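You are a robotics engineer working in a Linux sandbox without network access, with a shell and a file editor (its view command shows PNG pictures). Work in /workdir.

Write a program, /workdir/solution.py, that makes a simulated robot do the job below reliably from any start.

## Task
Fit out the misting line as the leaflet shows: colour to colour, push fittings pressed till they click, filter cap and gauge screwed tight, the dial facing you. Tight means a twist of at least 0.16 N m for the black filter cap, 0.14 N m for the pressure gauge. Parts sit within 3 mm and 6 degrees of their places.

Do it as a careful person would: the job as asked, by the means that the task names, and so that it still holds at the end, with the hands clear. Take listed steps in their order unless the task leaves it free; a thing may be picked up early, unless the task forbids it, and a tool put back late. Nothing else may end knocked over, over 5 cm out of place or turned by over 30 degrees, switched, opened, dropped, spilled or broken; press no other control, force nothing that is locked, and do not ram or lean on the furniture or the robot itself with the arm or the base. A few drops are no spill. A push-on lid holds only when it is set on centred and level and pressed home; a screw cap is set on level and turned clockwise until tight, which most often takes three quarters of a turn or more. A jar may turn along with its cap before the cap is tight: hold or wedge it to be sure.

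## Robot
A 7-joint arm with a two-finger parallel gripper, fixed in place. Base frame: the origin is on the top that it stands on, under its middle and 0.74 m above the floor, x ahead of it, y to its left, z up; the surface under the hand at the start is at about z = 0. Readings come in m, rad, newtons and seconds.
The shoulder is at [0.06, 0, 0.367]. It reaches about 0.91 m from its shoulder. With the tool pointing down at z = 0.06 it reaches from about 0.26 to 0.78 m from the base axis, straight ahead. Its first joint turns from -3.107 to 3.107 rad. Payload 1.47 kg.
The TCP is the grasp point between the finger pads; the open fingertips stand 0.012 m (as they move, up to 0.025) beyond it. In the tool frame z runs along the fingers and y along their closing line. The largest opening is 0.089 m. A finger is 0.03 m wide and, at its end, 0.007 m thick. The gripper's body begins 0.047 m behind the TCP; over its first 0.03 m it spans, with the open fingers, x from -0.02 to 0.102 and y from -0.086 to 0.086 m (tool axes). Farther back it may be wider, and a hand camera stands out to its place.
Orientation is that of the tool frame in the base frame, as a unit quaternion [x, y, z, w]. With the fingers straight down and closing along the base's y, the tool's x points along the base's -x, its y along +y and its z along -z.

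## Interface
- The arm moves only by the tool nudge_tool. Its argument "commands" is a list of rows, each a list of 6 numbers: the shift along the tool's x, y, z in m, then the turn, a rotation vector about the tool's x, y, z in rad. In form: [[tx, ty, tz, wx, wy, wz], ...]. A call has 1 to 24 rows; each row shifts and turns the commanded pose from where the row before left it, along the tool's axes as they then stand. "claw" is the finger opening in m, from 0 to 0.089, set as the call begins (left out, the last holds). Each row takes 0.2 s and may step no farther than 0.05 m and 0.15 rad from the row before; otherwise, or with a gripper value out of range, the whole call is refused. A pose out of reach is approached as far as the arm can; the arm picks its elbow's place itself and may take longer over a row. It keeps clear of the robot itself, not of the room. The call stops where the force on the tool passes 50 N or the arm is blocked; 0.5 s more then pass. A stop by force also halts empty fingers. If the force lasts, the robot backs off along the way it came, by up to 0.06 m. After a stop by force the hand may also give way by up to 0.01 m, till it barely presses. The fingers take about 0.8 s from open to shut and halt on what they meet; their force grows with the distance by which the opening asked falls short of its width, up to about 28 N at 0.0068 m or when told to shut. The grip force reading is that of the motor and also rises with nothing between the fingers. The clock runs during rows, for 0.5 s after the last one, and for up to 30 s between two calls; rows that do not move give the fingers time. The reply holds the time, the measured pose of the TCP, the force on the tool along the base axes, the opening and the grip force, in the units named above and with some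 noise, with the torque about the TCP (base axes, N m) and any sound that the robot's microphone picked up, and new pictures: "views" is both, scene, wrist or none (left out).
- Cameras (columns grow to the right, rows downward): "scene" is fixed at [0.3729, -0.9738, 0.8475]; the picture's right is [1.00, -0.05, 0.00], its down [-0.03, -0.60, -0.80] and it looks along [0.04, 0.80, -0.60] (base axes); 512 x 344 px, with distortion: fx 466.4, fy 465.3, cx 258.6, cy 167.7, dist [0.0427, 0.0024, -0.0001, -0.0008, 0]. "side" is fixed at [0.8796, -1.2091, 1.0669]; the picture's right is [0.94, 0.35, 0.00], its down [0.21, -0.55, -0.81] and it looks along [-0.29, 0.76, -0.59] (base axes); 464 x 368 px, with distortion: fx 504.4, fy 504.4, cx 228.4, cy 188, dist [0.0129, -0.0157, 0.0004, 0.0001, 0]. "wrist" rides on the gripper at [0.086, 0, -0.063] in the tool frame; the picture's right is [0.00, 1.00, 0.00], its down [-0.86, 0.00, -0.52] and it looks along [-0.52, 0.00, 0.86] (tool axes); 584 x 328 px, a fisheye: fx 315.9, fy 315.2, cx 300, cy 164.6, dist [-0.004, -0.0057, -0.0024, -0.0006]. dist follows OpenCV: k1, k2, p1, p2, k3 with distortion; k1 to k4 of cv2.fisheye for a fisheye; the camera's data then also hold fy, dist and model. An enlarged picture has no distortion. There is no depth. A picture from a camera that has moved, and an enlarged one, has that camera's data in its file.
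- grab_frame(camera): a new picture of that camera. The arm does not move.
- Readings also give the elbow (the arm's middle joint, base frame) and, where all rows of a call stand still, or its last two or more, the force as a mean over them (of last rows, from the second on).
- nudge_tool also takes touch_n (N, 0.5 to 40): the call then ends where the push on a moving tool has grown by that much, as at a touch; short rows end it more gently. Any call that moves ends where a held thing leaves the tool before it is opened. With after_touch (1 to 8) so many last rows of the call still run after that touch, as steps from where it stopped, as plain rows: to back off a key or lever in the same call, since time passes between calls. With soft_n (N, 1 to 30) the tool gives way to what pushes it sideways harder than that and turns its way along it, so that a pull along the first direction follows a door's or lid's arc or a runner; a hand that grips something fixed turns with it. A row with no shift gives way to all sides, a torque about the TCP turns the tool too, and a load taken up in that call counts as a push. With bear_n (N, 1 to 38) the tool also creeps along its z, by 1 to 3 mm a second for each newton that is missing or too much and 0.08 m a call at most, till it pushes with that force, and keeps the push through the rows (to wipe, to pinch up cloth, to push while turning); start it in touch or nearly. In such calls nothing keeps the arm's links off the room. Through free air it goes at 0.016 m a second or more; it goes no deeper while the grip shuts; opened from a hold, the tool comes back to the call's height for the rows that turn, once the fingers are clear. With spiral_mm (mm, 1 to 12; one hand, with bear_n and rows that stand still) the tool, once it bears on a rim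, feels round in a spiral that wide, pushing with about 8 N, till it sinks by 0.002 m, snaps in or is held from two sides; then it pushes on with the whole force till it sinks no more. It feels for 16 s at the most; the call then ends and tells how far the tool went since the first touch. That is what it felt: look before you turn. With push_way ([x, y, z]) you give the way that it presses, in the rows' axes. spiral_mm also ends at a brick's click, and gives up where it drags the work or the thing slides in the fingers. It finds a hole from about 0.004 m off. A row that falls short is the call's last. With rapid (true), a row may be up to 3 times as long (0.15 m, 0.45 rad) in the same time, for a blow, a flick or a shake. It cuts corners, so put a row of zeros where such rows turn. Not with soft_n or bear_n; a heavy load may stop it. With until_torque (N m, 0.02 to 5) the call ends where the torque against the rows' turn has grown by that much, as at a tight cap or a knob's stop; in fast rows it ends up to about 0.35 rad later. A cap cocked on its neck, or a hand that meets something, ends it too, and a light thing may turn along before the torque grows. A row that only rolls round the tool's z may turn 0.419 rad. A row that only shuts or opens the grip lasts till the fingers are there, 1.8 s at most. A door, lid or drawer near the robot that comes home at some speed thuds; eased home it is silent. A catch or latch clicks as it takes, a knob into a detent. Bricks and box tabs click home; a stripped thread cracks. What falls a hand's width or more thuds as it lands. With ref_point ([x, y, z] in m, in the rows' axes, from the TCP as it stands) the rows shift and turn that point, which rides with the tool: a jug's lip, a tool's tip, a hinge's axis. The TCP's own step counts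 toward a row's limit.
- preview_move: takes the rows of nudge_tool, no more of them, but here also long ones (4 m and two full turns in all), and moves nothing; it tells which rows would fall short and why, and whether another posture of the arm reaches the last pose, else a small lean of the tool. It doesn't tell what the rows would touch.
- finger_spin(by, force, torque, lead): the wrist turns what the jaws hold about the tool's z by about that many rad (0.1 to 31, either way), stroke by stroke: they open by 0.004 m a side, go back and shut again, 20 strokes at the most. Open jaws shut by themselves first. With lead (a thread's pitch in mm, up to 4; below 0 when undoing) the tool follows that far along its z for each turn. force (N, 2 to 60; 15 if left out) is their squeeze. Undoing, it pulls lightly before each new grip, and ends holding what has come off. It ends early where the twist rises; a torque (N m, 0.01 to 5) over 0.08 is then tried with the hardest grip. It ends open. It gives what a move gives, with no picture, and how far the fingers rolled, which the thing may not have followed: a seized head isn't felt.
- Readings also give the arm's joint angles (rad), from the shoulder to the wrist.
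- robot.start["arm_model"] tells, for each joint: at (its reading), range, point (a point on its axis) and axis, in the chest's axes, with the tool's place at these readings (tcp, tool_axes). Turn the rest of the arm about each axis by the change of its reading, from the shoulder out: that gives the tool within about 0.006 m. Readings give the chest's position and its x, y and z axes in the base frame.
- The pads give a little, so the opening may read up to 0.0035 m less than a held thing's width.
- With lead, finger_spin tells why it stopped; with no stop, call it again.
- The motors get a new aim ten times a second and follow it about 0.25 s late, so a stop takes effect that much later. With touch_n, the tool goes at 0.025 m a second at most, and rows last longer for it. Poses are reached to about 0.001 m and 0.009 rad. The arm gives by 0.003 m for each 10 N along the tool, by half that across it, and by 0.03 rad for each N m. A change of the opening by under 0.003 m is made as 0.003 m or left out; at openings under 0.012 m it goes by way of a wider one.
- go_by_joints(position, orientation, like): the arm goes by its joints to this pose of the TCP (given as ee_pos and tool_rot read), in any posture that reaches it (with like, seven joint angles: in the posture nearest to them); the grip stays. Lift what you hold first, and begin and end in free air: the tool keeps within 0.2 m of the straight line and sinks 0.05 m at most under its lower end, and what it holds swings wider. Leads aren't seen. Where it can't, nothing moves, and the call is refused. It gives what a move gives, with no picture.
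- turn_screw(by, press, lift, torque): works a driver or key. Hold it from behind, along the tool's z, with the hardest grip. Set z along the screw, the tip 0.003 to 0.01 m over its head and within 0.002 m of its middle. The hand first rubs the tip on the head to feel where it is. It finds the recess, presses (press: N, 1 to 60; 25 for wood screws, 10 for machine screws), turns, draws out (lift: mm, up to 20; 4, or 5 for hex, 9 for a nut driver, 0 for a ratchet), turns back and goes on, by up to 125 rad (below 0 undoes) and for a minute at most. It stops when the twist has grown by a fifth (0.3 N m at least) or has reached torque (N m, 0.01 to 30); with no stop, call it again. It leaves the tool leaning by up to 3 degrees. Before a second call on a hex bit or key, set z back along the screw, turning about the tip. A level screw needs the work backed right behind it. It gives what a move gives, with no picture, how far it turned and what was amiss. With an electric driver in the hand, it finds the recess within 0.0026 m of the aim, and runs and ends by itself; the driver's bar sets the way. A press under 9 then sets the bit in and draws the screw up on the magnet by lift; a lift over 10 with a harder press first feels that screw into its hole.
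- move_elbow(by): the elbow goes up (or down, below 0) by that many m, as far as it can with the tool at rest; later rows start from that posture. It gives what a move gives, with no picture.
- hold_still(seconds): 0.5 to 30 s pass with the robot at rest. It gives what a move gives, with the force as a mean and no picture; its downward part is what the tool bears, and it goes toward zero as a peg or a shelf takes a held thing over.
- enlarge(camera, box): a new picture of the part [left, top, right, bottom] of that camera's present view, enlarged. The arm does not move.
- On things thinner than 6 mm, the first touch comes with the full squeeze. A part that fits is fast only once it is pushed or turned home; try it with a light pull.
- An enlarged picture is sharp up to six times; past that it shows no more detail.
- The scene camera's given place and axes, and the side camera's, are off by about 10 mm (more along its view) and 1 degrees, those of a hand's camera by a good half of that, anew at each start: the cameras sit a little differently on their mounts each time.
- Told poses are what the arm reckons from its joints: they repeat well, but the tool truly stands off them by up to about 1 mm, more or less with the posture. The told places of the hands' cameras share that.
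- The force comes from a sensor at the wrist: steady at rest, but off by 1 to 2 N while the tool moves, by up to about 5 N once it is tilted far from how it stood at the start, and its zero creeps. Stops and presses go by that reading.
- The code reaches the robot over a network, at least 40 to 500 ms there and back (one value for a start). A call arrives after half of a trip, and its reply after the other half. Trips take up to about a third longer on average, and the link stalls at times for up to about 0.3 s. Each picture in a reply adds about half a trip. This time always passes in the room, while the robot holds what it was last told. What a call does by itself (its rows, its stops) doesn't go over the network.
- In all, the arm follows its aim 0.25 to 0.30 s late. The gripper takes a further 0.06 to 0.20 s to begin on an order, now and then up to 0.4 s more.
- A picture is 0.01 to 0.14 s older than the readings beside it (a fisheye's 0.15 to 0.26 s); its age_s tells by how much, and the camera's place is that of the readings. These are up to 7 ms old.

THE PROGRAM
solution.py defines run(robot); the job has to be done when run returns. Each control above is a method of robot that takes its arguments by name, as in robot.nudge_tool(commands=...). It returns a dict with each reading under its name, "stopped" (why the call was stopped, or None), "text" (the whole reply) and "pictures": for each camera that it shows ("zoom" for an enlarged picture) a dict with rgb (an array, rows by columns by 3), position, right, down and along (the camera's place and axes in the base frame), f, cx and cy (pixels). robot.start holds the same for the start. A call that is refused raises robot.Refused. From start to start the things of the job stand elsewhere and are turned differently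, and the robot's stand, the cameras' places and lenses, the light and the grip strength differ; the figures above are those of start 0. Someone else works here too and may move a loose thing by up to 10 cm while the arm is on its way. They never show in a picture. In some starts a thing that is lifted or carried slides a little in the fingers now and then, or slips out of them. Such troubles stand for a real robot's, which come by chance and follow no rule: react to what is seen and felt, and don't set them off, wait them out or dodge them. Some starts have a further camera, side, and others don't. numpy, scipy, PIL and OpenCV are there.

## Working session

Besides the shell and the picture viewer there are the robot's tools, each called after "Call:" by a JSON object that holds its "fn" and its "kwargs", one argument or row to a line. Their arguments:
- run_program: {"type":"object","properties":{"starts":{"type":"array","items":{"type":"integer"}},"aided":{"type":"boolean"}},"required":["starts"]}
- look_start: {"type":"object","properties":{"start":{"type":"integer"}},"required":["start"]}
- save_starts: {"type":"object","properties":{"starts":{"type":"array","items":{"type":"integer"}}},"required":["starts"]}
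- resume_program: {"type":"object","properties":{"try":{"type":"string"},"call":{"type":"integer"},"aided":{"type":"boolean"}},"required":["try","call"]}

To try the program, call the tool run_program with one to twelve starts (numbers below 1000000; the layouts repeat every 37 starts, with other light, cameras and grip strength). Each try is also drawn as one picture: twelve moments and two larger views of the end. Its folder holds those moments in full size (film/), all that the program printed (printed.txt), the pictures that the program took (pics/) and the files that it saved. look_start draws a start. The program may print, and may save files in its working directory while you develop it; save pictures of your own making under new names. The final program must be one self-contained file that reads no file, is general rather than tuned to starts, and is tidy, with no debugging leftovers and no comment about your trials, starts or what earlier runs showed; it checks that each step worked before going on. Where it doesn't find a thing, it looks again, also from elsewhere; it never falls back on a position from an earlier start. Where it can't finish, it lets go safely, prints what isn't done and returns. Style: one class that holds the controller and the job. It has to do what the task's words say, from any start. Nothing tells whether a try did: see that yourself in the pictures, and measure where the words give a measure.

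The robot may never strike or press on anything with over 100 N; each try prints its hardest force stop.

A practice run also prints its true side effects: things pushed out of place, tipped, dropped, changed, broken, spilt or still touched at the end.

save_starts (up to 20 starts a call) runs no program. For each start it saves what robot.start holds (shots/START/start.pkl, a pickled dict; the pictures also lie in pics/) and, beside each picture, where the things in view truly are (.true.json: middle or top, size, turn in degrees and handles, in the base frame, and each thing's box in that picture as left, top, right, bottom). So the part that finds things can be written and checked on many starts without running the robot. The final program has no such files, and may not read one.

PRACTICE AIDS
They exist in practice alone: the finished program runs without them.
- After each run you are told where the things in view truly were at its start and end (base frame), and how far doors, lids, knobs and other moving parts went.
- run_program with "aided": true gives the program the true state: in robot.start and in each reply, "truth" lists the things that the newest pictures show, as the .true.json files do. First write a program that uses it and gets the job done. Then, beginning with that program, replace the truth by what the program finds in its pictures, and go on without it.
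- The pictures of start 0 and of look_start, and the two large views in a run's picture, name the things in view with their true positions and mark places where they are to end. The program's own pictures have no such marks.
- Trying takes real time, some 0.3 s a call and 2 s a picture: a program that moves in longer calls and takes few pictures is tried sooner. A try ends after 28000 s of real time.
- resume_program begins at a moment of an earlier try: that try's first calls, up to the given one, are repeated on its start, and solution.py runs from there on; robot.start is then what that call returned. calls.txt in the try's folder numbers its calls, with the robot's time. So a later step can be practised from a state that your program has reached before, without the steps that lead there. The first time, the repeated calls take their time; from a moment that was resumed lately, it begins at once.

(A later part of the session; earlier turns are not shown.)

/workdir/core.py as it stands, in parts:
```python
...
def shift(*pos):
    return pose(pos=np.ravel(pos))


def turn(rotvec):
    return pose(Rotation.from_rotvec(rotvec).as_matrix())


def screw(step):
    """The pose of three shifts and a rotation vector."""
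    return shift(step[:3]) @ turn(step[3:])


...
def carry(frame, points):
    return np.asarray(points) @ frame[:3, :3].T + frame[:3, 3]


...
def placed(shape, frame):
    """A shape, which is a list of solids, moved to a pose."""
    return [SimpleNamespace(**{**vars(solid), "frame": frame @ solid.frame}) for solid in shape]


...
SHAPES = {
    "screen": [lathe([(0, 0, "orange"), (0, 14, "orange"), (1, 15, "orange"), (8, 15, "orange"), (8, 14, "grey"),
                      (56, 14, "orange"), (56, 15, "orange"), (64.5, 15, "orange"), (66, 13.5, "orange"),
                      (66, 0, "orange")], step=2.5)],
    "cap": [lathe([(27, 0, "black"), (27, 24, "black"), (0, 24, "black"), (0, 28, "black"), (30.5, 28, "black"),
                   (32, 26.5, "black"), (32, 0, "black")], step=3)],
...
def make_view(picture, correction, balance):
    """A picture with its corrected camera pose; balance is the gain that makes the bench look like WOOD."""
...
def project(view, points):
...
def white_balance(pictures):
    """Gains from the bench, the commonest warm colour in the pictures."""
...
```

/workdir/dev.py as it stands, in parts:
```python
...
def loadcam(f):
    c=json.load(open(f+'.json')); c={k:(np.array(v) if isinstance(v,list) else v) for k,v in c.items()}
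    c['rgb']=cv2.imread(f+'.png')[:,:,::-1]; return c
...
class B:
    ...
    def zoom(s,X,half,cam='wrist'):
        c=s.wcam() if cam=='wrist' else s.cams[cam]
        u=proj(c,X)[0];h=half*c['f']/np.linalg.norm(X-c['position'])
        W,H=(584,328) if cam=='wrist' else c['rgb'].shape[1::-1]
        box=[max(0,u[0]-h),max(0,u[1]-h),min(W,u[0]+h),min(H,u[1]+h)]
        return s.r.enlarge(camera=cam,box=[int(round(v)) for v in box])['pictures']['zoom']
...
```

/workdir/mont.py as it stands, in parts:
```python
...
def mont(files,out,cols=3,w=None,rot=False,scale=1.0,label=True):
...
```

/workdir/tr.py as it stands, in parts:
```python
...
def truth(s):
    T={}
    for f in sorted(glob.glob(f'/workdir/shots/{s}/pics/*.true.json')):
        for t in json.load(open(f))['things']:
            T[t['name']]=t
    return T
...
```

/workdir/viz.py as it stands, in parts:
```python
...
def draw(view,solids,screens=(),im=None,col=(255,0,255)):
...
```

```bash
cd /workdir && cat src/c_models.py src/d_vision.py
```

```text
# ---------------------------------------------------------------- the things

PAINTS = ("any", "blue", "yellow", "green", "red", "orange", "brass", "black", "grey", "white")
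COLOURS = ("blue", "yellow", "green")
ALONG_X, ALONG_Y = turn(np.pi / 2 * NORTH), turn(-np.pi / 2 * EAST)


def riser(c, length):
    top = length - 9
    return [lathe([(0, 0, c), (0, 5, c), (1, 6, c), (13, 6, c), (13, 9, c), (17, 9, c), (18.5, 7, c),
                   (top - 5.5, 7, c), (top - 4, 9, c), (top - 1.5, 9, c), (top, 7.5, c), (top, 5, c),
                   (length - 1, 5, c), (length, 4, c), (length, 0, c)])]


def valve(c):
    k = "black"
    return [lathe([(10, 0, k), (10, 5.3, k), (1.2, 5.3, k), (0, 6.5, k), (0, 10.5, k), (11.5, 10.5, c), (11.5, 11, c),
                   (13.5, 13, c), (26, 13, c), (28, 11, c), (28, 4, k), (36, 4, k), (37, 3, k), (37, 0, k)])]


def nozzle(c):
    w = "white"
    return [lathe([(10, 0, "any"), (10, 4.3, "any"), (1.2, 4.3, c), (0, 5.5, c), (0, 9, c), (16, 9, c), (21, 3, c),
                   (21, 1.5, "any"), (26, 1.5, w), (26, 2, w), (29, 7.5, w), (31, 7.5, w), (31, 0, w)], step=1.5)]


def port(paint, x, top):
    return lathe([(top - 14, 0, "any"), (top - 14, 11, paint), (top, 11, paint), (top, 7.5, paint),
                  (top - 1.2, 6.3, "any"), (top - 13, 6.3, "any"), (top - 13, 0, "any")], shift(x * MM, 0, 0), 1.5)


SHAPES = {
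    "screen": [lathe([(0, 0, "orange"), (0, 14, "orange"), (1, 15, "orange"), (8, 15, "orange"), (8, 14, "grey"),
                      (56, 14, "orange"), (56, 15, "orange"), (64.5, 15, "orange"), (66, 13.5, "orange"),
                      (66, 0, "orange")], step=2.5)],
    "cap": [lathe([(27, 0, "black"), (27, 24, "black"), (0, 24, "black"), (0, 28, "black"), (30.5, 28, "black"),
                   (32, 26.5, "black"), (32, 0, "black")], step=3)],
    "gauge": [lathe([(0, 0, "brass"), (0, 5, "brass"), (1, 6, "brass"), (12, 6, "brass"), (12, 8, "brass"),
                     (20, 8, "brass"), (20, 5, "brass"), (27, 5, "brass"), (27, 0, "brass")], step=1.5),
              lathe([(-10, 0, "white"), (-10, 19, "black"), (-10, 22, "black"), (8, 22, "black"), (10, 20, "black"),
                     (10, 0, "black")], shift(0, 0, 48 * MM) @ ALONG_Y, 2.5)],
    "knob": [lathe([(10, 0, "any"), (10, 4.3, "any"), (1.2, 4.3, "red"), (0, 5.5, "red"), (0, 10.5, "red"),
                    (11, 10.5, "red"), (14, 18, "red"), (23, 18, "red"), (25, 16, "red"), (25, 0, "red")])],
    "bung": [lathe([(0, 0, "white"), (0, 5, "white"), (1, 6, "white"), (12, 6, "white"), (12, 9.5, "white"),
                    (13.5, 11, "white"), (24.5, 11, "white"), (26, 9.5, "white"), (26, 0, "white")], step=1.5)],
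}
for colour, length in zip(COLOURS, (74, 94, 114)):
    SHAPES.update({colour + " riser": riser(colour, length), colour + " valve": valve(colour),
                   colour + " nozzle": nozzle(colour)})

# The line's frame: origin on the bench under the blue port, x towards the bung, y towards the leaflet.
BOWL_X, TAP_X, GAUGE_X, BUNG_X, PORT_PITCH, PORT_TOP = -197, -132, -66, 163, 56, 62
PORTS = {c: port(c, i * PORT_PITCH, PORT_TOP) for i, c in enumerate(COLOURS)}
PORTS.update(
    gauge=port("brass", GAUGE_X, PORT_TOP), bung=port("grey", BUNG_X, PORT_TOP),
    tap=lathe([(11, 0, "any"), (11, 15, "brass"), (55, 15, "brass"), (56, 14, "brass"), (56, 4.5, "brass"),
               (66, 4.5, "brass"), (67, 3.5, "brass"), (67, 0, "brass")], shift(TAP_X * MM, 0, 0), 1.5),
    bowl=lathe([(11, 0, "any"), (11, 27, "grey"), (64, 27, "grey"), (64, 23, "grey"), (76, 23, "grey"),
                (76, 17.5, "grey"), (74, 15.5, "any"), (22, 15.5, "any"), (22, 0, "any")], shift(BOWL_X * MM, 0, 0)))


def rod(x0, x1, radius, paint):
    return lathe([(x0, 0, paint), (x0, radius, paint), (x1, radius, paint), (x1, 0, paint)],
                 shift(0, 0, 33 * MM) @ ALONG_X, 5)


PIPE = [rod(-172, 178, 12.5, "grey"), rod(178, 190, 15, "black"), rod(-255, -222, 8, "brass")]
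CLAMPS = [solid for x in (-99, 28, 138) for solid in (rod(x - 5, x + 5, 15.5, "black"),
                                                      block((x - 5, -19, 11), (x + 5, 19, 33), "black"))]
BOARD = block((-250, -40, 0), (195, 40, 11), step=20)
LINE = list(PORTS.values()) + PIPE + CLAMPS + [BOARD]


# ---------------------------------------------------------------- pictures

WOOD = np.array([1.0, 0.82, 0.65])


def told_frame(picture):
    rot = Rotation.from_matrix(np.c_[picture["right"], picture["down"], picture["along"]]).as_matrix()
    return pose(rot, picture["position"])


def make_view(picture, correction, balance):
    """A picture with its corrected camera pose; balance is the gain that makes the bench look like WOOD."""
    told = told_frame(picture)
    return SimpleNamespace(told=told, frame=told @ correction, rgb=np.asarray(picture["rgb"], np.float32),
                           focal=np.array([picture["f"], picture.get("fy", picture["f"])]),
                           centre=np.array([picture["cx"], picture["cy"]]), balance=balance, cache={},
                           fisheye=picture["dist"] if picture.get("model") == "fisheye" else None)


def project(view, points):
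    local = (points - view.frame[:3, 3]) @ view.frame[:3, :3]
    if view.fisheye is None:
        flat = local[..., :2] / np.maximum(local[..., 2:], 1e-3)
    else:
        angle = np.arctan2(np.hypot(local[..., :1], local[..., 1:2]), local[..., 2:])
        flat = unit(local[..., :2]) * angle * np.polyval([*view.fisheye[::-1], 1], angle ** 2)
    return flat * view.focal + view.centre


def on_level(view, pixels, height):
    """Where the rays through pixels of an enlarged picture meet a level plane."""
    flat = (np.asarray(pixels, float) - view.centre) / view.focal
    rays = np.concatenate([flat, np.ones_like(flat[..., :1])], -1) @ view.frame[:3, :3].T
    return view.frame[:3, 3] + rays * (height - view.frame[2, 3]) / np.minimum(rays[..., 2:], -1e-3)


def framed(view, pixels, border=3):
    return ((pixels >= border) & (pixels < np.array(view.rgb.shape[1::-1]) - border)).all(-1)


def pixels_per_metre(view, point):
    return view.focal[0] / np.linalg.norm(point - view.frame[:3, 3])


def sample(image, pixels):
    pixels = pixels.astype(np.float32)
    return cv2.remap(image, pixels[..., 0], pixels[..., 1], cv2.INTER_LINEAR, borderMode=cv2.BORDER_REPLICATE)


def blurred(view, sigma):
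    sigma = 2 ** (round(2 * np.log2(max(sigma, 1))) / 2)
    if sigma not in view.cache:
        view.cache[sigma] = cv2.GaussianBlur(view.rgb, (0, 0), sigma)
    return view.cache[sigma]


def white_balance(pictures):
    """Gains from the bench, the commonest warm colour in the pictures."""
    rgb = np.vstack([np.asarray(p["rgb"], float)[::4, ::4].reshape(-1, 3) for p in pictures])
    warm = rgb[(rgb[:, 0] > 60) & (rgb[:, 0] < 235) & (rgb[:, 0] > 1.2 * rgb[:, 2])]
    if len(warm) < 0.1 * len(rgb):
        warm = rgb[rgb[:, 0] > 30]
    gain = WOOD / np.median(warm / warm[:, :1], axis=0)
    return (gain / gain.mean()).astype(np.float32)


def paint_maps(view):
    """For each of PAINTS, how well each pixel agrees with it, from 0 to 1."""
    if "paints" not in view.cache:
        raw = blurred(view, 1)
        kept = ramp(raw.max(2, keepdims=True), 255, 240)
        hue, sat, value = cv2.split(cv2.cvtColor(raw * (1 + kept * (view.balance - 1)), cv2.COLOR_RGB2HSV))
        sat = sat * value / (value + 6)
        bench = value[(abs(hue - 30) < 15) & (sat > 0.15) & (sat < 0.55)]
        light = value / (np.median(bench) if bench.size > 0.03 * value.size else 140)

        def hues(low, high, soft):
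            return ramp(abs((hue - (low + high) / 2 + 180) % 360 - 180), (high - low) / 2 + soft, (high - low) / 2)

        warm = hues(10, 50, 25)
        plain = warm * ramp(sat, 0.26, 0.13) + (1 - warm) * ramp(sat, 0.42, 0.28)
        maps = dict(
            any=np.ones_like(hue),
            blue=hues(200, 232, 12) * ramp(sat, 0.25, 0.42),
            yellow=hues(42, 66, 6) * np.maximum(ramp(sat, 0.35, 0.52), ramp(hue, 45, 52) * ramp(sat, 0.22, 0.35)),
            green=hues(105, 155, 20) * ramp(sat, 0.15, 0.3),
            red=hues(-15, 7, 6) * ramp(sat, 0.25, 0.42),
            orange=hues(14, 25, 5) * ramp(sat, 0.42, 0.58),
            brass=hues(33, 58, 6) * ramp(sat, 0.45, 0.62),
            black=np.maximum(plain * ramp(light, 0.85, 0.6), ramp(light, 0.25, 0.15)),
            grey=np.maximum(plain, 0.6 * ramp(sat, 0.35, 0.25)) * ramp(light, 0.15, 0.3),
            white=plain * ramp(light, 0.5, 0.9))
        view.cache["paints"] = np.stack([maps[paint] for paint in PAINTS]).astype(np.float32)
    return view.cache["paints"]


def edge_normals(view, points, tangents):
    pixels = project(view, points)
    along = unit(project(view, points + 1e-5 * tangents) - pixels)
    return pixels, along[:, ::-1] * [1, -1]


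def match_edges(view, points, tangents, reach):
    """For model edge points, the nearby picture edge: its pixel, the edge normal and a weight."""
    pixels, normals = edge_normals(view, points, tangents)
    pitch = max(0.5, reach * pixels_per_metre(view, points.mean(0)) / 10)
    offsets = np.arange(-17, 18) * pitch
    line = pixels[:, None] + normals[:, None] * offsets[:, None]
    image, sideways = blurred(view, 0.8 * pitch), 2 * max(pitch, 1) * (normals[:, ::-1] * [1, -1])[:, None]
    profile = sum(sample(image, line + k * sideways) for k in (-1, 0, 1)) / 3
    slope = np.linalg.norm(profile[:, 2:] - profile[:, :-2], axis=2) / min(pitch, 1)
    peak = (slope[:, 1:-1] > slope[:, :-2]) & (slope[:, 1:-1] >= slope[:, 2:])
    strength = slope[:, 1:-1] ** 2 / (slope[:, 1:-1] ** 2 + 12 ** 2)
    merit = peak * strength * slope[:, 1:-1] ** 0.3 * np.exp(-0.5 * (offsets[2:-2] / (7 * pitch)) ** 2)
    rows, best = np.arange(len(points)), merit.argmax(1)
    before, at, after = (slope[rows, best + k] for k in range(3))
    offset = offsets[best + 2] + pitch * np.clip(0.5 * (before - after) / np.minimum(before - 2 * at + after, -1e-6), -1, 1)
    weight = (peak * strength)[rows, best] * framed(view, pixels)
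    return pixels + normals * offset[:, None], normals, weight


def misses(view, points, matches):
    """How far model points lie off their matched edges, in metres at the thing."""
    pixels, normals, _ = matches
    return ((project(view, points) - pixels) * normals).sum(1) / pixels_per_metre(view, points.mean(0))


def robust_solve(residuals, weights, spread, offset, scale):
    """Parameters that minimise robust residuals under a Gaussian prior centred on -offset."""
    x, free = np.zeros(len(spread)), np.flatnonzero(spread)
    base = residuals(x)
    jacobian = np.stack([(residuals(1e-6 * np.eye(len(x))[k]) - base) / 1e-6 for k in free], 1)
    prior = 1 / np.asarray(spread)[free] ** 2
    for _ in range(6):
        w = weights / (1 + ((base + jacobian @ x[free]) / scale) ** 2) ** 2 / (0.5 * MM) ** 2
        x[free] = -np.linalg.solve(jacobian.T @ (jacobian * w[:, None]) + np.diag(prior),
                                   jacobian.T @ (w * base) + prior * offset[free])
    return x


def refine(shape, frame, sights, spread, axes=None, reaches=(1.5, 1.2, 0.9, 0.6, 0.4, 0.3)):
    """Fit a shape's pose to the edges in sights, which are pairs of a view and what screens it.

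    spread is the expected error of the first guess: three shifts and three turns in the pose axes.
    Returns the pose and the share of the outline that the pictures support.
    """
    axes = shift(frame[:3, 3]) if axes is None else axes
    to_axes, total, support = inverse(axes), np.zeros(6), 0.0
    for reach in np.array(reaches) * MM:
        solids, terms = placed(shape, frame), []
        for view, screens in sights:
            points, tangents = outline(solids, view.frame[:3, 3], screens)
            keep = framed(view, project(view, points))
            if keep.sum() >= 8:
                terms.append((view, points[keep], match_edges(view, points[keep], tangents[keep], reach)))
        if not terms:
            return frame, 0.0

        def residuals(x):
            motion = axes @ screw(x) @ to_axes
            return np.concatenate([misses(view, carry(motion, points), found) for view, points, found in terms])

        weights = np.concatenate([found[2] for _, _, found in terms])
        step = robust_solve(residuals, weights, np.array(spread, float), total, reach)
        frame, total = axes @ screw(step) @ to_axes @ frame, total + step
        support = np.mean(np.minimum(2 * weights, 1) * (abs(residuals(step)) < max(0.35 * MM, reach / 2)))
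    return frame, support


def paint_probes(solids, view, screens):
    """Pixels that should show a paint, or, just outside the shape, should not: pixels, paints, signed weights."""
    eye = view.frame[:3, 3]
    points, paints, areas = surface(solids, eye, screens, 260)
    if len(points) < 8:
        return None
    counts = np.bincount(paints, areas)
    weights = areas / np.sqrt(counts[paints])
    weights /= weights.sum()
    rim, tangents = outline(solids, eye, screens)
    rim, tangents = rim[::1 + len(rim) // 120], tangents[::1 + len(rim) // 120]
    across = 1.6 * MM * unit(np.cross(tangents, rim - eye))
    halo = np.vstack([rim + across, rim - across])
    depth = np.linspace(-1, 1, 41)[:, None] * 2 * max(np.linalg.norm(s.half) for s in solids)
    halo = halo[distance(solids, halo[:, None] + unit(halo - eye)[:, None] * depth, 2 * MM).min(1) > 0.8 * MM]
    inner, outer = project(view, points), project(view, halo)
    beside = paints[np.linalg.norm(outer[:, None] - inner, axis=2).argmin(1)] if len(halo) else paints[:0]
    return np.vstack([inner, outer]), np.r_[paints, beside], np.r_[weights, np.full(len(halo), -0.6 / max(len(halo), 1))]


def paint_scores(view, probes, slides):
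    """How well the picture shows the probes' paints when they are slid by each of slides."""
    pixels, paints, weights = probes
    maps = paint_maps(view)
    at = np.round(pixels + slides[:, None]).astype(int)
    seen = framed(view, at, 0)
    at = at * seen[..., None]
    return (maps[paints, at[..., 1], at[..., 0]] * seen) @ weights


def slide_search(shape, frame, view, screens, radius):
    """Slide a guessed pose across the picture, by up to radius, to where the paints agree best."""
    solids = placed(shape, frame)
    probes = paint_probes(solids, view, screens)
    if probes is None:
        return -1.0, np.zeros(2)
    scale, best = pixels_per_metre(view, frame[:3, 3]), np.zeros(2)
    for span, pitch in ((radius, max(radius / 12, 1.5 * MM)), (max(radius / 12, 1.5 * MM), 0.4 * MM)):
        steps = np.arange(-(span // pitch), span // pitch + 1) * pitch * scale
        slides = best + np.stack(np.meshgrid(steps, steps), -1).reshape(-1, 2)
        scores = paint_scores(view, probes, slides)
        best = slides[np.argmax(scores - 1e-5 * np.linalg.norm(slides - best, axis=1))]
    return scores.max(), best


def slid_level(view, frame, point, slide):
    """The pose moved level, so that point moves by slide in the picture."""
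    return shift(on_level(view, project(view, point) + slide, point[2]) - point) @ frame
```

```bash
cd /workdir && cat dev.py tr.py hi.py viz.py mont.py
```

```text
import numpy as np, cv2, json, pickle
from scipy.spatial.transform import Rotation as Ro
np.set_printoptions(precision=4,suppress=True,linewidth=160)
Z=np.array([0,0,1.])
def unit(v): v=np.asarray(v,float); return v/np.linalg.norm(v)
def rv(v): return Ro.from_rotvec(v).as_matrix()
def loadcam(f):
    c=json.load(open(f+'.json')); c={k:(np.array(v) if isinstance(v,list) else v) for k,v in c.items()}
    c['rgb']=cv2.imread(f+'.png')[:,:,::-1]; return c
def camR(c): return np.array([c['right'],c['down'],c['along']]).T
def proj(c,X):
    X=np.atleast_2d(X); p=(X-c['position'])@camR(c); x=p[:,:2]/p[:,2:]
    if c.get('model')=='fisheye':
        r=np.linalg.norm(x,axis=1,keepdims=True)+1e-12;t=np.arctan(r);k=c['dist'];x=x/r*t*(1+k[0]*t**2+k[1]*t**4+k[2]*t**6+k[3]*t**8)
    elif c.get('model')=='radial':
        r2=(x**2).sum(1,keepdims=True);k=c['dist'];x=x*(1+k[0]*r2+k[1]*r2**2)
    return x*[c['f'],c.get('fy',c['f'])]+[c['cx'],c['cy']]
def ray(c,uv):
    uv=np.atleast_2d(np.asarray(uv,float));x=(uv-[c['cx'],c['cy']])/[c['f'],c.get('fy',c['f'])]
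    if c.get('model')=='fisheye':
        r=np.linalg.norm(x,axis=1,keepdims=True)+1e-12;t=r.copy();k=c['dist']
        for _ in range(6): t=r/(1+k[0]*t**2+k[1]*t**4+k[2]*t**6+k[3]*t**8)
        x=x/r*np.tan(t)
    elif c.get('model')=='radial':
        x0=x.copy();k=c['dist']
        for _ in range(6): r2=(x**2).sum(1,keepdims=True);x=x0/(1+k[0]*r2+k[1]*r2**2)
    d=np.c_[x,np.ones(len(x))]@camR(c).T
    return d/np.linalg.norm(d,axis=1,keepdims=True)
def onz(c,uv,z):
    d=ray(c,uv);return c['position']+d*((z-c['position'][2])/d[:,2:])
def tri(obs):
    A=np.zeros((3,3));b=np.zeros(3)
    for c,uv in obs:
        d=ray(c,uv)[0];M=np.eye(3)-np.outer(d,d);A+=M;b+=M@c['position']
    return np.linalg.solve(A,b)
def down(yaw):
    "tool down, camera side (tool x) toward yaw"
    x=np.array([np.cos(yaw),np.sin(yaw),0]);z=-Z;return np.array([x,np.cross(z,x),z]).T
def frame(z,xhint):
    z=unit(z);x=unit(xhint-z*(z@xhint));return np.array([x,np.cross(z,x),z]).T
class B:
    def __init__(s,robot):
        s.r=robot; s.last=robot.start; s.upd(robot.start)
    def upd(s,r):
        if 'ee_pos' in r:
            s.last=r; s.p=np.array(r['ee_pos']); s.R=Ro.from_quat(r['tool_rot']).as_matrix()
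        return r
    def show(s,tag=''):
        r=s.last; print(tag,'t',r['clock'],'p',r['ee_pos'],'F',r['wrist_force'],'T',r['ft_torque'],'op',r['opening'],'g',r['gripper_force'],'stop',r['stopped'],{k:v for k,v in r.items() if k not in('stopped','text','clock','ee_pos','tool_rot','wrist_force','ft_torque','opening','gripper_force','joint angles','elbow',"joints allow a turn about the tool's z of",'chest position','chest axes','truth','pictures','arm_model')})
    def rows(s,p,R,step=0.04,turn=0.14,n=None):
        w=Ro.from_matrix(s.R.T@R).as_rotvec();d=np.asarray(p)-s.p
        n=n or int(max(1,np.ceil(np.linalg.norm(d)/step),np.ceil(np.linalg.norm(w)/turn)))
        return [list((s.R@rv(w*i/n)).T@d/n)+list(w/n) for i in range(n)]
    def go(s,p,R=None,step=0.04,still=0,**k):
        R=s.R if R is None else R
        rows=s.rows(p,R,step)+[[0]*6]*still
        for i in range(0,len(rows),24):
            r=s.upd(s.r.nudge_tool(commands=[[float(v) for v in x] for x in rows[i:i+24]],**k))
            if r['stopped']: break
        return r
    def grip(s,w,**k): return s.upd(s.r.nudge_tool(commands=[[0]*6],claw=w,**k))
    def joints(s,p,R,like=None):
        k={} if like is None else dict(like=[float(v) for v in like])
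        return s.upd(s.r.go_by_joints(position=[float(v) for v in p],orientation=[float(v) for v in Ro.from_matrix(R).as_quat()],**k))
    def wcam(s):
        c=dict(s.r.start['pictures']['wrist']) if 'wrist' in s.r.start.get('pictures',{}) else dict(f=315.9,fy=315.2,cx=300,cy=164.6,dist=[-0.004,-0.0057,-0.0024,-0.0006],model='fisheye')
        c['position']=s.p+s.R@[0.0852,0,-0.063];c['right']=s.R@[0,1,0];c['down']=s.R@[-.8556,0,-.5177];c['along']=s.R@[-.5177,0,.8556];return c
    def zoom(s,X,half,cam='wrist'):
        c=s.wcam() if cam=='wrist' else s.cams[cam]
        u=proj(c,X)[0];h=half*c['f']/np.linalg.norm(X-c['position'])
        W,H=(584,328) if cam=='wrist' else c['rgb'].shape[1::-1]
        box=[max(0,u[0]-h),max(0,u[1]-h),min(W,u[0]+h),min(H,u[1]+h)]
        return s.r.enlarge(camera=cam,box=[int(round(v)) for v in box])['pictures']['zoom']
    def viewpose(s,X,dist,az,tilt,off=0.15):
        "camera at dist from X, standing toward azimuth az, tilt from the vertical; X is off rad above the picture's middle"
        e=np.array([np.cos(az)*np.sin(tilt),np.sin(az)*np.sin(tilt),np.cos(tilt)])
        R=down(az)@rv([0,-(tilt+off-0.544),0])
        return X+dist*e-R@[0.0852,0,-0.063],R

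PT=np.array([[.06,0,.367],[.06,0,.367],[.06,0,.66],[.1125,0,.66],[.035,0,1.0025],[.035,0,1.0025],[-.041,0,1.0995],[-.041,0,1.2493]])
AX=np.array([[0,0,1.],[0,1,0],[0,0,1],[0,1,0],[0,0,1],[0,1,0],[0,0,1]])
LIM=np.array([[-3.05433, 3.05433], [-2.02458, 2.05949], [-3.05433, 3.05433], [-0.05236, 3.15905], [-3.05433, 3.05433], [-1.65806, 3.10669], [-3.05433, 3.05433]])
def fk(q):
    q=np.atleast_2d(q);n=len(q);R=np.tile(np.eye(3),(n,1,1));p=np.tile(PT[0],(n,1));P=[];A=[]
    for j in range(7):
        P.append(p);A.append(R@AX[j]);R=R@Ro.from_rotvec(q[:,j:j+1]*AX[j]).as_matrix();p=p+R@(PT[j+1]-PT[j])
    return p,R*[-1,-1,1],np.stack(P,1),np.stack(A,1)
def ik(p,R,q,it=60,pull=0.1):
    q=np.array(q,float);mid=np.array([0,0,0,1.6,0,1.2,0]);w=np.array([.1,.1,1,0,.3,0,.1])
    for i in range(it):
        t,Q,P,A=fk(q);e=np.c_[p-t,0.3*Ro.from_matrix(R@Q.transpose(0,2,1)).as_rotvec()]
        J=np.concatenate([np.cross(A,t[:,None]-P),0.3*A],2).transpose(0,2,1)
        g=(pull*w*(mid-q)+np.maximum(LIM[:,0]+.35-q,0)*.5-np.maximum(q-LIM[:,1]+.35,0)*.5)*(i<it-8)
        e2=e-(J@g[...,None])[...,0]
        d=g+(J.transpose(0,2,1)@np.linalg.solve(J@J.transpose(0,2,1)+1e-4*np.eye(6),e2[...,None]))[...,0]
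        q=np.clip(q+d*np.minimum(1,.5/np.abs(d).max(1,keepdims=True).clip(1e-9)),LIM[:,0]+.05,LIM[:,1]-.05)
    return q,np.linalg.norm(e,axis=1)
def best_q(p,R,q0=None):
    a=np.arctan2(p[1],p[0]-.06)
    S=np.array([[a-q3*.7,0,q3,1.8,q5,1.2,q7] for q3 in(-.8,0,.8) for q5 in (-1.2,0,1.2) for q7 in(-2,0,2)])
    q,e=ik(p,R,S);el=fk(q)[2][:,3,2]
    c=(e>1e-3)*100-5*el+(np.maximum(LIM[:,0]+.35-q,0)+np.maximum(q-LIM[:,1]+.35,0)).sum(1)*5+.3*abs(q[:,2])+.2*abs(q[:,4])
    if q0 is not None: c=c+.05*abs(q-q0).sum(1)
    i=c.argmin();return q[i] if e[i]<1e-3 else None
def jgo(s,p,R):
    q=best_q(p,R,np.array(s.last['joint angles']))
    if q is None: print('no ik',p); return False
    try: s.joints(p,R,q)
    except s.r.Refused as e: print('refused',e,q); return False
    print('jgo',q,np.array(s.last['joint angles'])-q,s.p-p,s.last['clock']); return True
B.jgo=jgo
import json,glob,pickle
def truth(s):
    T={}
    for f in sorted(glob.glob(f'/workdir/shots/{s}/pics/*.true.json')):
        for t in json.load(open(f))['things']:
            T[t['name']]=t
    return T
def start(s): return pickle.load(open(f'/workdir/shots/{s}/start.pkl','rb'))
from dev import *
import glob,tr
def high(s):
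    f=sorted(glob.glob(f'/workdir/runs/*_start{s}/high.pkl'))[-1]
    _,log=pickle.load(open(f,'rb'))
    for n,p in log: p['rgb']=cv2.imdecode(p['rgb'],1)
    return log
import core as C, numpy as np, cv2
from dev import loadcam
from mont import mont
np.set_printoptions(precision=4,suppress=True,linewidth=160)
def draw(view,solids,screens=(),im=None,col=(255,0,255)):
    if im is None: im=np.ascontiguousarray(view.rgb[:,:,::-1].clip(0,255).astype(np.uint8))
    p,t=C.outline(solids,view.frame[:3,3],screens)
    if len(p):
        u,n=C.edge_normals(view,p,t); d=n[:,::-1]*[1,-1]*2
        for a,b in zip(u,d):
            if abs(a).max()<3000: cv2.line(im,tuple(((a-b)*16).astype(int).tolist()),tuple(((a+b)*16).astype(int).tolist()),col,1,cv2.LINE_AA,4)
    return im
import sys,cv2,numpy as np
def mont(files,out,cols=3,w=None,rot=False,scale=1.0,label=True):
    ims=[]
    for f in files:
        im=cv2.imread(f) if isinstance(f,str) else f.copy()
        if rot: im=np.ascontiguousarray(im[::-1,::-1])
        if scale!=1: im=cv2.resize(im,None,fx=scale,fy=scale,interpolation=cv2.INTER_CUBIC if scale>1 else cv2.INTER_AREA)
        if label and isinstance(f,str): cv2.putText(im,f.split('/')[-1][:-4],(3,14),cv2.FONT_HERSHEY_SIMPLEX,0.5,(255,0,255),1)
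        ims.append(im)
    H=max(i.shape[0] for i in ims);W=max(i.shape[1] for i in ims)
    rows=(len(ims)+cols-1)//cols
    o=np.zeros((rows*H,cols*W,3),np.uint8)
    for k,i in enumerate(ims):
        r,c=divmod(k,cols); o[r*H:r*H+i.shape[0],c*W:c*W+i.shape[1]]=i
    cv2.imwrite(out,o)
if __name__=='__main__':
    import argparse
    a=argparse.ArgumentParser();a.add_argument('files',nargs='+');a.add_argument('-o',default='/workdir/v/m.png');a.add_argument('-c',type=int,default=3);a.add_argument('-r',action='store_true');a.add_argument('-s',type=float,default=1)
    a=a.parse_args(); mont(a.files,a.o,a.c,rot=a.r,scale=a.s)
```

```bash
cd /workdir && ls start0/pics runs runs/008_start0/pics | head -150; python3 -c "
import tr
for k,v in tr.truth(0).items(): print(k,{a:b for a,b in v.items() if a not in('name','box')})"
```

```text
runs:
004_start10
005_start0
006_start0
007_start0
008_start0
009_start0
010_start0
010_start1
010_start10
010_start11
010_start2
010_start3
010_start4
010_start5
010_start6
010_start7
010_start8
010_start9

runs/008_start0/pics:
000_scene.json
000_scene.png
000_side.json
000_side.png
000_wrist.json
000_wrist.png
003_wrist.json
003_wrist.png
004_zoom.json
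004_zoom.png
006_zoom.json
006_zoom.png
007_zoom.json
007_zoom.png
008_zoom.json
008_zoom.png
011_wrist.json
011_wrist.png
013_zoom.json
013_zoom.png
014_zoom.json
014_zoom.png
015_zoom.json
015_zoom.png
016_zoom.json
016_zoom.png
020_wrist.json
020_wrist.png
021_zoom.json
021_zoom.png
022_zoom.json
022_zoom.png
023_zoom.json
023_zoom.png
024_zoom.json
024_zoom.png
028_wrist.json
028_wrist.png
029_zoom.json
029_zoom.png
030_zoom.json
030_zoom.png
031_zoom.json
031_zoom.png
032_zoom.json
032_zoom.png
033_zoom.json
033_zoom.png
037_wrist.json
037_wrist.png
038_zoom.json
038_zoom.png
039_zoom.json
039_zoom.png
043_wrist.json
043_wrist.png
044_zoom.json
044_zoom.png
045_zoom.json
045_zoom.png
049_wrist.json
049_wrist.png
050_zoom.json
050_zoom.png
055_zoom.json
055_zoom.png
056_wrist.json
056_wrist.png
058_zoom.json
058_zoom.png
059_wrist.json
059_wrist.png
063_zoom.json
063_zoom.png
064_wrist.json
064_wrist.png
066_zoom.json
066_zoom.png
067_wrist.json
067_wrist.png
068_wrist.json
068_wrist.png
070_zoom.json
070_zoom.png

start0/pics:
000_scene.json
000_scene.png
000_side.json
000_side.png
000_wrist.json
000_wrist.png
filter screen {'centre': [0.322, 0.163, 0.033], 'size': [0.03, 0.03, 0.066], 'yaw': -127.0, 'tilt': 0, 'foot_top_z': [0.0, 0.066]}
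black filter cap {'centre': [0.311, 0.347, 0.016], 'size': [0.056, 0.056, 0.032], 'yaw': 86.0, 'tilt': 0, 'foot_top_z': [0.0, 0.032]}
pressure gauge {'centre': [0.331, 0.011, 0.021], 'size': [0.044, 0.02, 0.07], 'yaw': -148.0, 'tilt': 90, 'foot_top_z': [0.011, 0.031]}
red tap knob {'centre': [0.452, 0.231, 0.013], 'size': [0.036, 0.036, 0.025], 'yaw': -164.0, 'tilt': 0, 'foot_top_z': [0.0, 0.025]}
white bung {'centre': [0.333, 0.232, 0.013], 'size': [0.022, 0.022, 0.026], 'yaw': 130.0, 'tilt': 0, 'foot_top_z': [0.0, 0.026]}
blue riser {'centre': [0.443, 0.13, 0.046], 'size': [0.018, 0.018, 0.074], 'yaw': -43.0, 'tilt': 0, 'foot_top_z': [0.009, 0.083]}
yellow riser {'centre': [0.48, 0.096, 0.056], 'size': [0.018, 0.018, 0.094], 'yaw': -43.0, 'tilt': 0, 'foot_top_z': [0.009, 0.103]}
green riser {'centre': [0.407, 0.164, 0.066], 'size': [0.018, 0.018, 0.114], 'yaw': -43.0, 'tilt': 0, 'foot_top_z': [0.009, 0.123]}
blue check valve {'centre': [0.429, -0.239, 0.013], 'size': [0.026, 0.026, 0.037], 'yaw': 124.0, 'tilt': 90, 'foot_top_z': [0.0, 0.026]}
yellow check valve {'centre': [0.625, -0.143, 0.013], 'size': [0.026, 0.026, 0.037], 'yaw': -10.0, 'tilt': 90, 'foot_top_z': [0.0, 0.026]}
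green check valve {'centre': [0.545, -0.236, 0.013], 'size': [0.026, 0.026, 0.037], 'yaw': -113.0, 'tilt': 90, 'foot_top_z': [0.0, 0.026]}
blue mist nozzle {'centre': [0.591, -0.06, 0.009], 'size': [0.018, 0.018, 0.031], 'yaw': -174.0, 'tilt': 90, 'foot_top_z': [0.0, 0.018]}
yellow mist nozzle {'centre': [0.71, 0.003, 0.009], 'size': [0.018, 0.018, 0.031], 'yaw': 9.0, 'tilt': 90, 'foot_top_z': [0.0, 0.018]}
green mist nozzle {'centre': [0.661, -0.053, 0.009], 'size': [0.018, 0.018, 0.031], 'yaw': 119.0, 'tilt': 90, 'foot_top_z': [0.0, 0.018]}
riser holder {'centre': [0.473, 0.103, 0.011], 'size': [0.22, 0.056, 0.022], 'yaw': -43.0, 'tilt': 0, 'foot_top_z': [0.0, 0.022]}
misting leaflet {'centre': [0.612, 0.272, 0.133], 'size': [0.42, 0.193, 0.265], 'yaw': -45.0, 'tilt': 0, 'foot_top_z': [0.0, 0.265]}
```

View /workdir/start0/pics/000_scene.png

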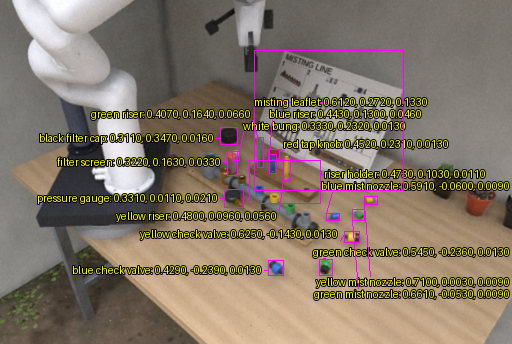

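```bash
cd /workdir && cat > t1.py <<'E'
from viz import *
import core as C
P8='runs/008_start0/pics/%03d_zoom'; P9='runs/009_start0/pics/%03d_zoom'
bal=C.white_balance([loadcam('runs/008_start0/pics/003_wrist')])
print(bal)
yaw=np.arctan2(-0.123-0.135,0.526-0.275); print(np.degrees(yaw))
L=C.shift(0.412,-0.006,0)@C.turn(yaw*C.UP)
ims=[]
for i in [4,6,7,8,13,14,15,16,21,22,23,24,29,30,31,32]:
    v=C.make_view(loadcam(P8%i),np.eye(4),bal)
    ims.append(draw(v,C.placed(C.LINE,L)))
mont(ims,'v/a.png',4,scale=0.7)
E
time python3 t1.py
```

```text
[1.0214 1.004  0.9746]
-45.78790800517991
real	0m1.594s
user	0m1.617s
sys	0m0.101s
```

View /workdir/v/a.png

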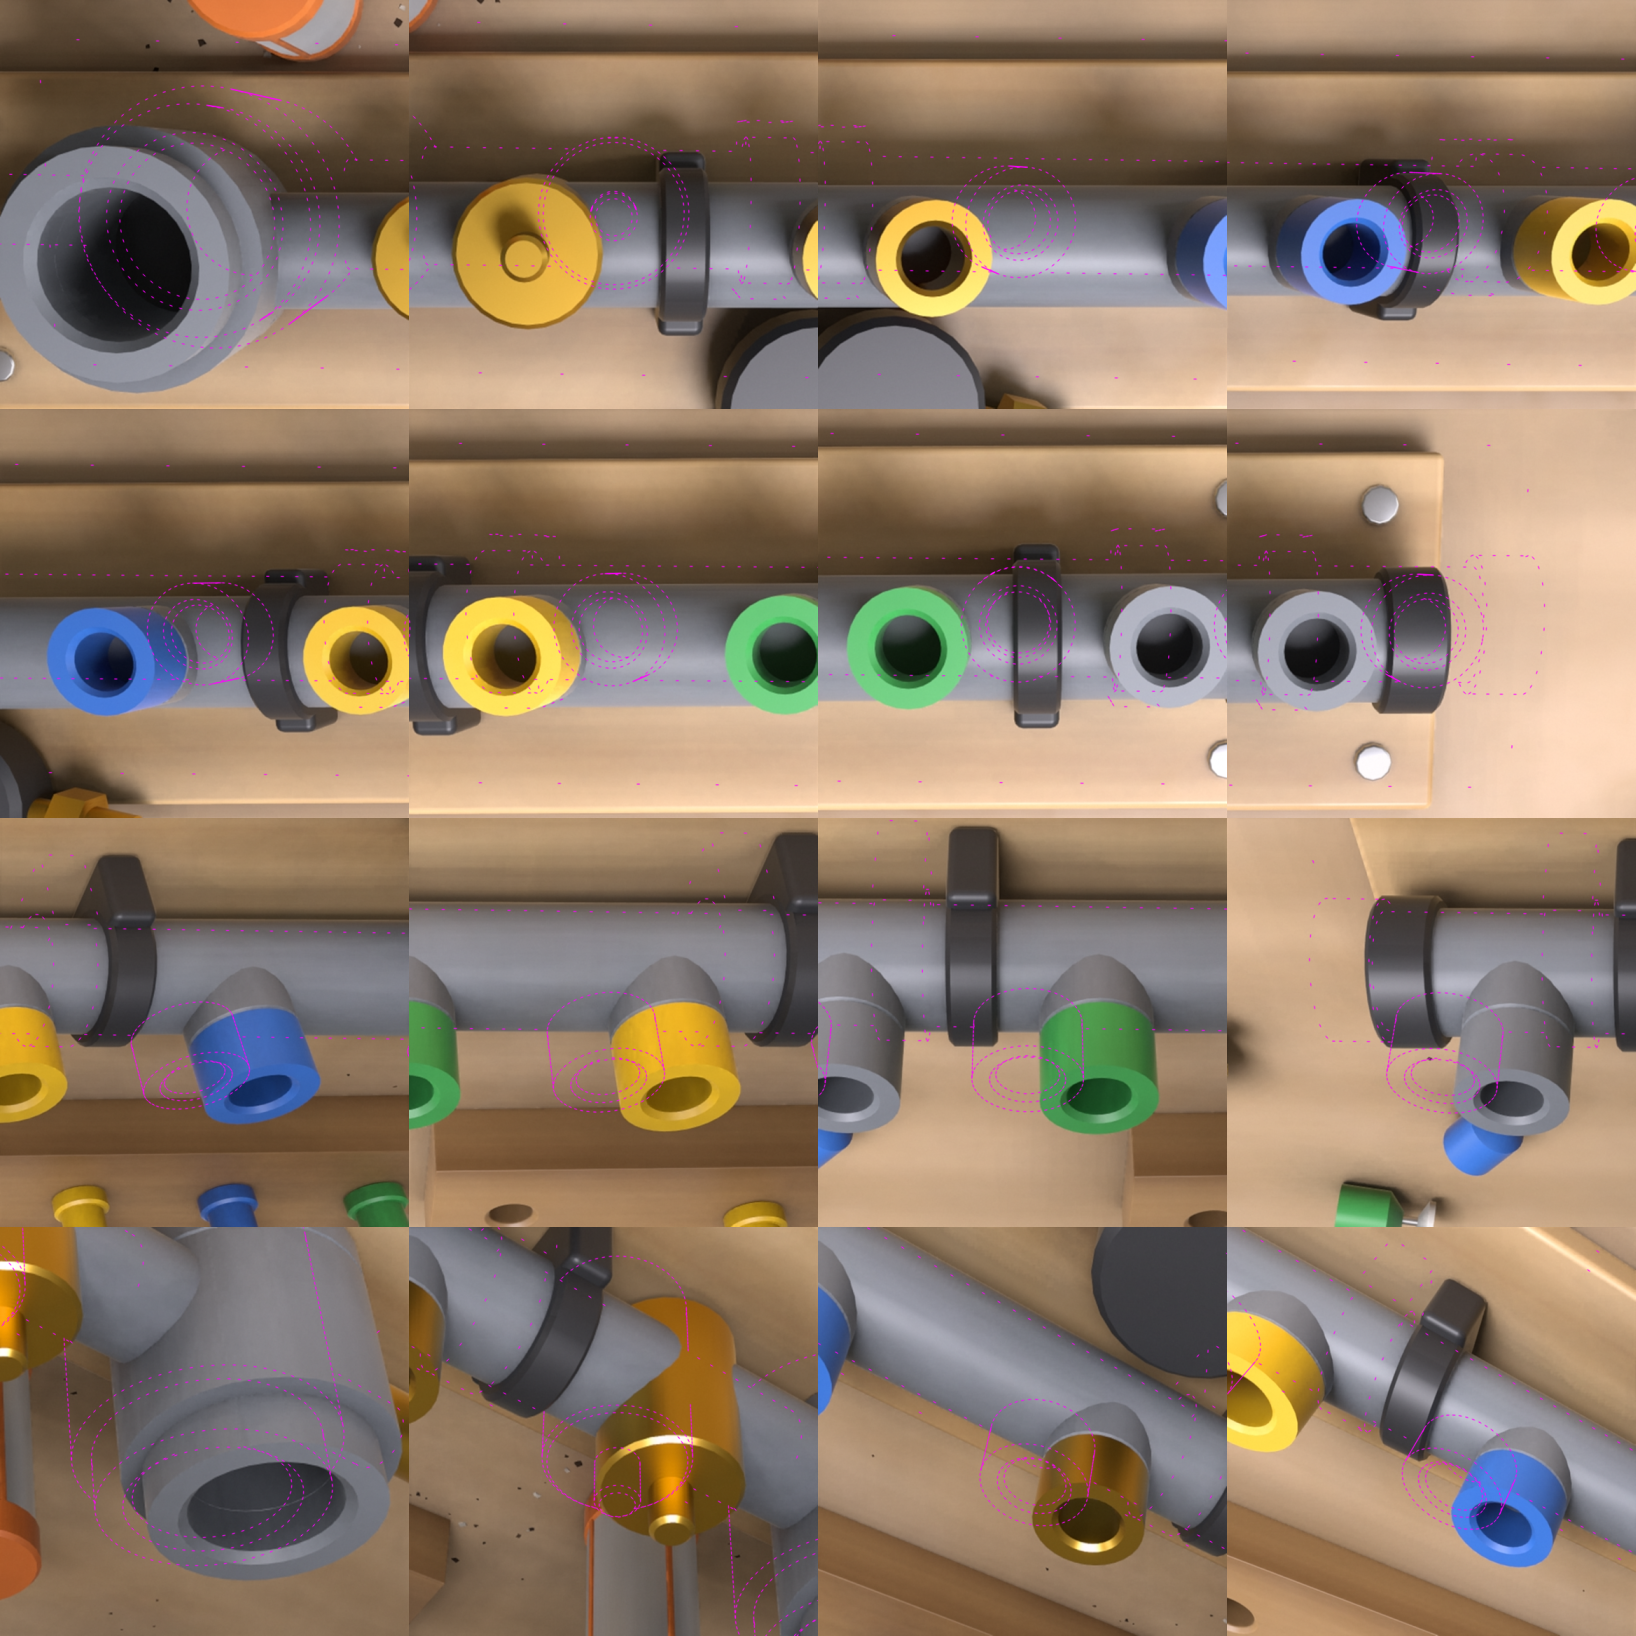

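```bash
cd /workdir && cat > t2.py <<'E'
from viz import *
import core as C, pickle
from scipy.optimize import least_squares
P8='runs/008_start0/pics/%03d_zoom'
bal=C.white_balance([loadcam('runs/008_start0/pics/003_wrist')])
obs=[(4,'bowl',114.5,263.5),(6,'tap',115,257),(7,'gauge',116,259),(8,'blue',128,252),(13,'blue',101,253),(13,'yellow',357,253),(14,'yellow',93,248),(14,'green',376,246),(15,'green',89,239),(15,'bung',352,240),(16,'bung',90,242),(21,'blue',262,272),(22,'yellow',271,277),(23,'green',280,278),(24,'bung',284,280),(29,'bowl',267,280),(30,'tap',262,306),(31,'gauge',271,293),(32,'blue',275,301)]
V={i:C.make_view(loadcam(P8%i),np.eye(4),bal) for i in set(o[0] for o in obs)}
names=['bowl','tap','gauge','blue','yellow','green','bung']
def un(x):
    cor=C.screw(x[:6]);L=C.shift(x[6],x[7],0)@C.turn(x[8]*C.UP)
    X=dict(zip(names,np.r_[x[9:12],0,x[12:15]]));Z=dict(zip(names,[x[15],x[16],x[17],x[18],x[18],x[18],x[19]]))
    return cor,L,X,Z
def res(x):
    cor,L,X,Z=un(x);r=[]
    for i,n,u,v in obs:
        V[i].frame=V[i].told@cor
        r+=list(C.project(V[i],C.carry(L,[X[n],0,Z[n]]))-np.array([u,v])/0.7)
    return np.r_[np.array(r)/2,x[:3]/0.005,x[3:6]/0.01]
x0=np.r_[np.zeros(6),.40,.006,-.8,-.197,-.132,-.066,.056,.112,.163,.076,.067,.062,.062,.062]
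s=least_squares(res,x0,x_scale=0.001);print(s.x*1000,s.fun, np.sqrt(np.diag(np.linalg.inv(s.jac.T@s.jac)))*1000)
cor,L,X,Z=un(s.x);pickle.dump((cor,L),open('cal0.pkl','wb'))
E
time python3 t2.py
```

```text
[   3.846     0.1277    0.8613    7.4993   -0.9076    0.9577  398.2213    1.9617 -786.2475 -194.992  -129.8772  -65.0356   54.9436  110.0679  159.9949
   73.3106   69.3769   65.3803   65.9159   65.4352] [-0.1366  0.1659  0.1978  0.5465 -0.6035 -1.3346 -0.2894 -0.6644  0.5268  0.5507 -0.1709 -0.4297 -0.0307  0.3324 -0.5924  0.6771  0.6157  0.7132 -0.0324
 -1.1492  0.2298  0.3844  0.4903  1.261  -0.1874 -0.0297  0.0292  0.2774  0.2065  0.0553 -0.1667 -0.0414  0.2762 -0.0478 -0.7957  0.1965  0.5535 -1.7359
  0.7692  0.0255  0.1723  0.7499 -0.0908  0.0958] [0.7487 2.0026 0.8733 7.9225 2.8363 1.3334 0.2978 0.3848 0.799  0.4282 0.2914 0.265  0.2385 0.2298 0.2486 1.3778 1.246  1.1926 1.0469 1.0664]
real	0m0.627s
user	0m0.756s
sys	0m0.055s
```

```bash
cd /workdir && cat > dv.py <<'E'
from viz import *
import core as C, pickle, tr
from scipy.spatial.transform import Rotation as Ro
NAMES={'filter screen':'screen','black filter cap':'cap','pressure gauge':'gauge','red tap knob':'knob','white bung':'bung'}
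for c in C.COLOURS: NAMES.update({c+' riser':c+' riser',c+' check valve':c+' valve',c+' mist nozzle':c+' nozzle'})
P8='/workdir/runs/008_start0/pics/%03d_zoom'; P9='/workdir/runs/009_start0/pics/%03d_zoom'
E
cat > t3.py <<'E'
from dv import *
cor,L=pickle.load(open('cal0.pkl','rb'))
bal=np.ones(3,np.float32)
import glob
fs=sorted(glob.glob('runs/009_start0/pics/*zoom.png'))
print([f[-12:-9] for f in fs])
T=tr.truth(0)
ims=[]
for f in fs:
    v=C.make_view(loadcam(f[:-4]),cor,bal); im=None
    for n,t in T.items():
        if n in NAMES and t['tilt']==0:
            im=draw(v,C.placed(C.SHAPES[NAMES[n]],C.shift(*t['centre'][:2],t['foot_top_z'][0])),im=im)
    cv2.putText(im,f[-12:-9],(3,25),0,0.9,(255,255,255),2)
    ims.append(im)
mont(ims[:9],'v/a.png',3,scale=1)
mont(ims[9:],'v/b.png',4,scale=0.75)
E
time python3 t3.py
```

```text
['005', '006', '007', '008', '009', '010', '011', '016', '017', '018', '019', '020', '021', '022', '027', '028', '029', '030', '036', '037', '038']
real	0m1.282s
user	0m1.423s
sys	0m0.056s
```

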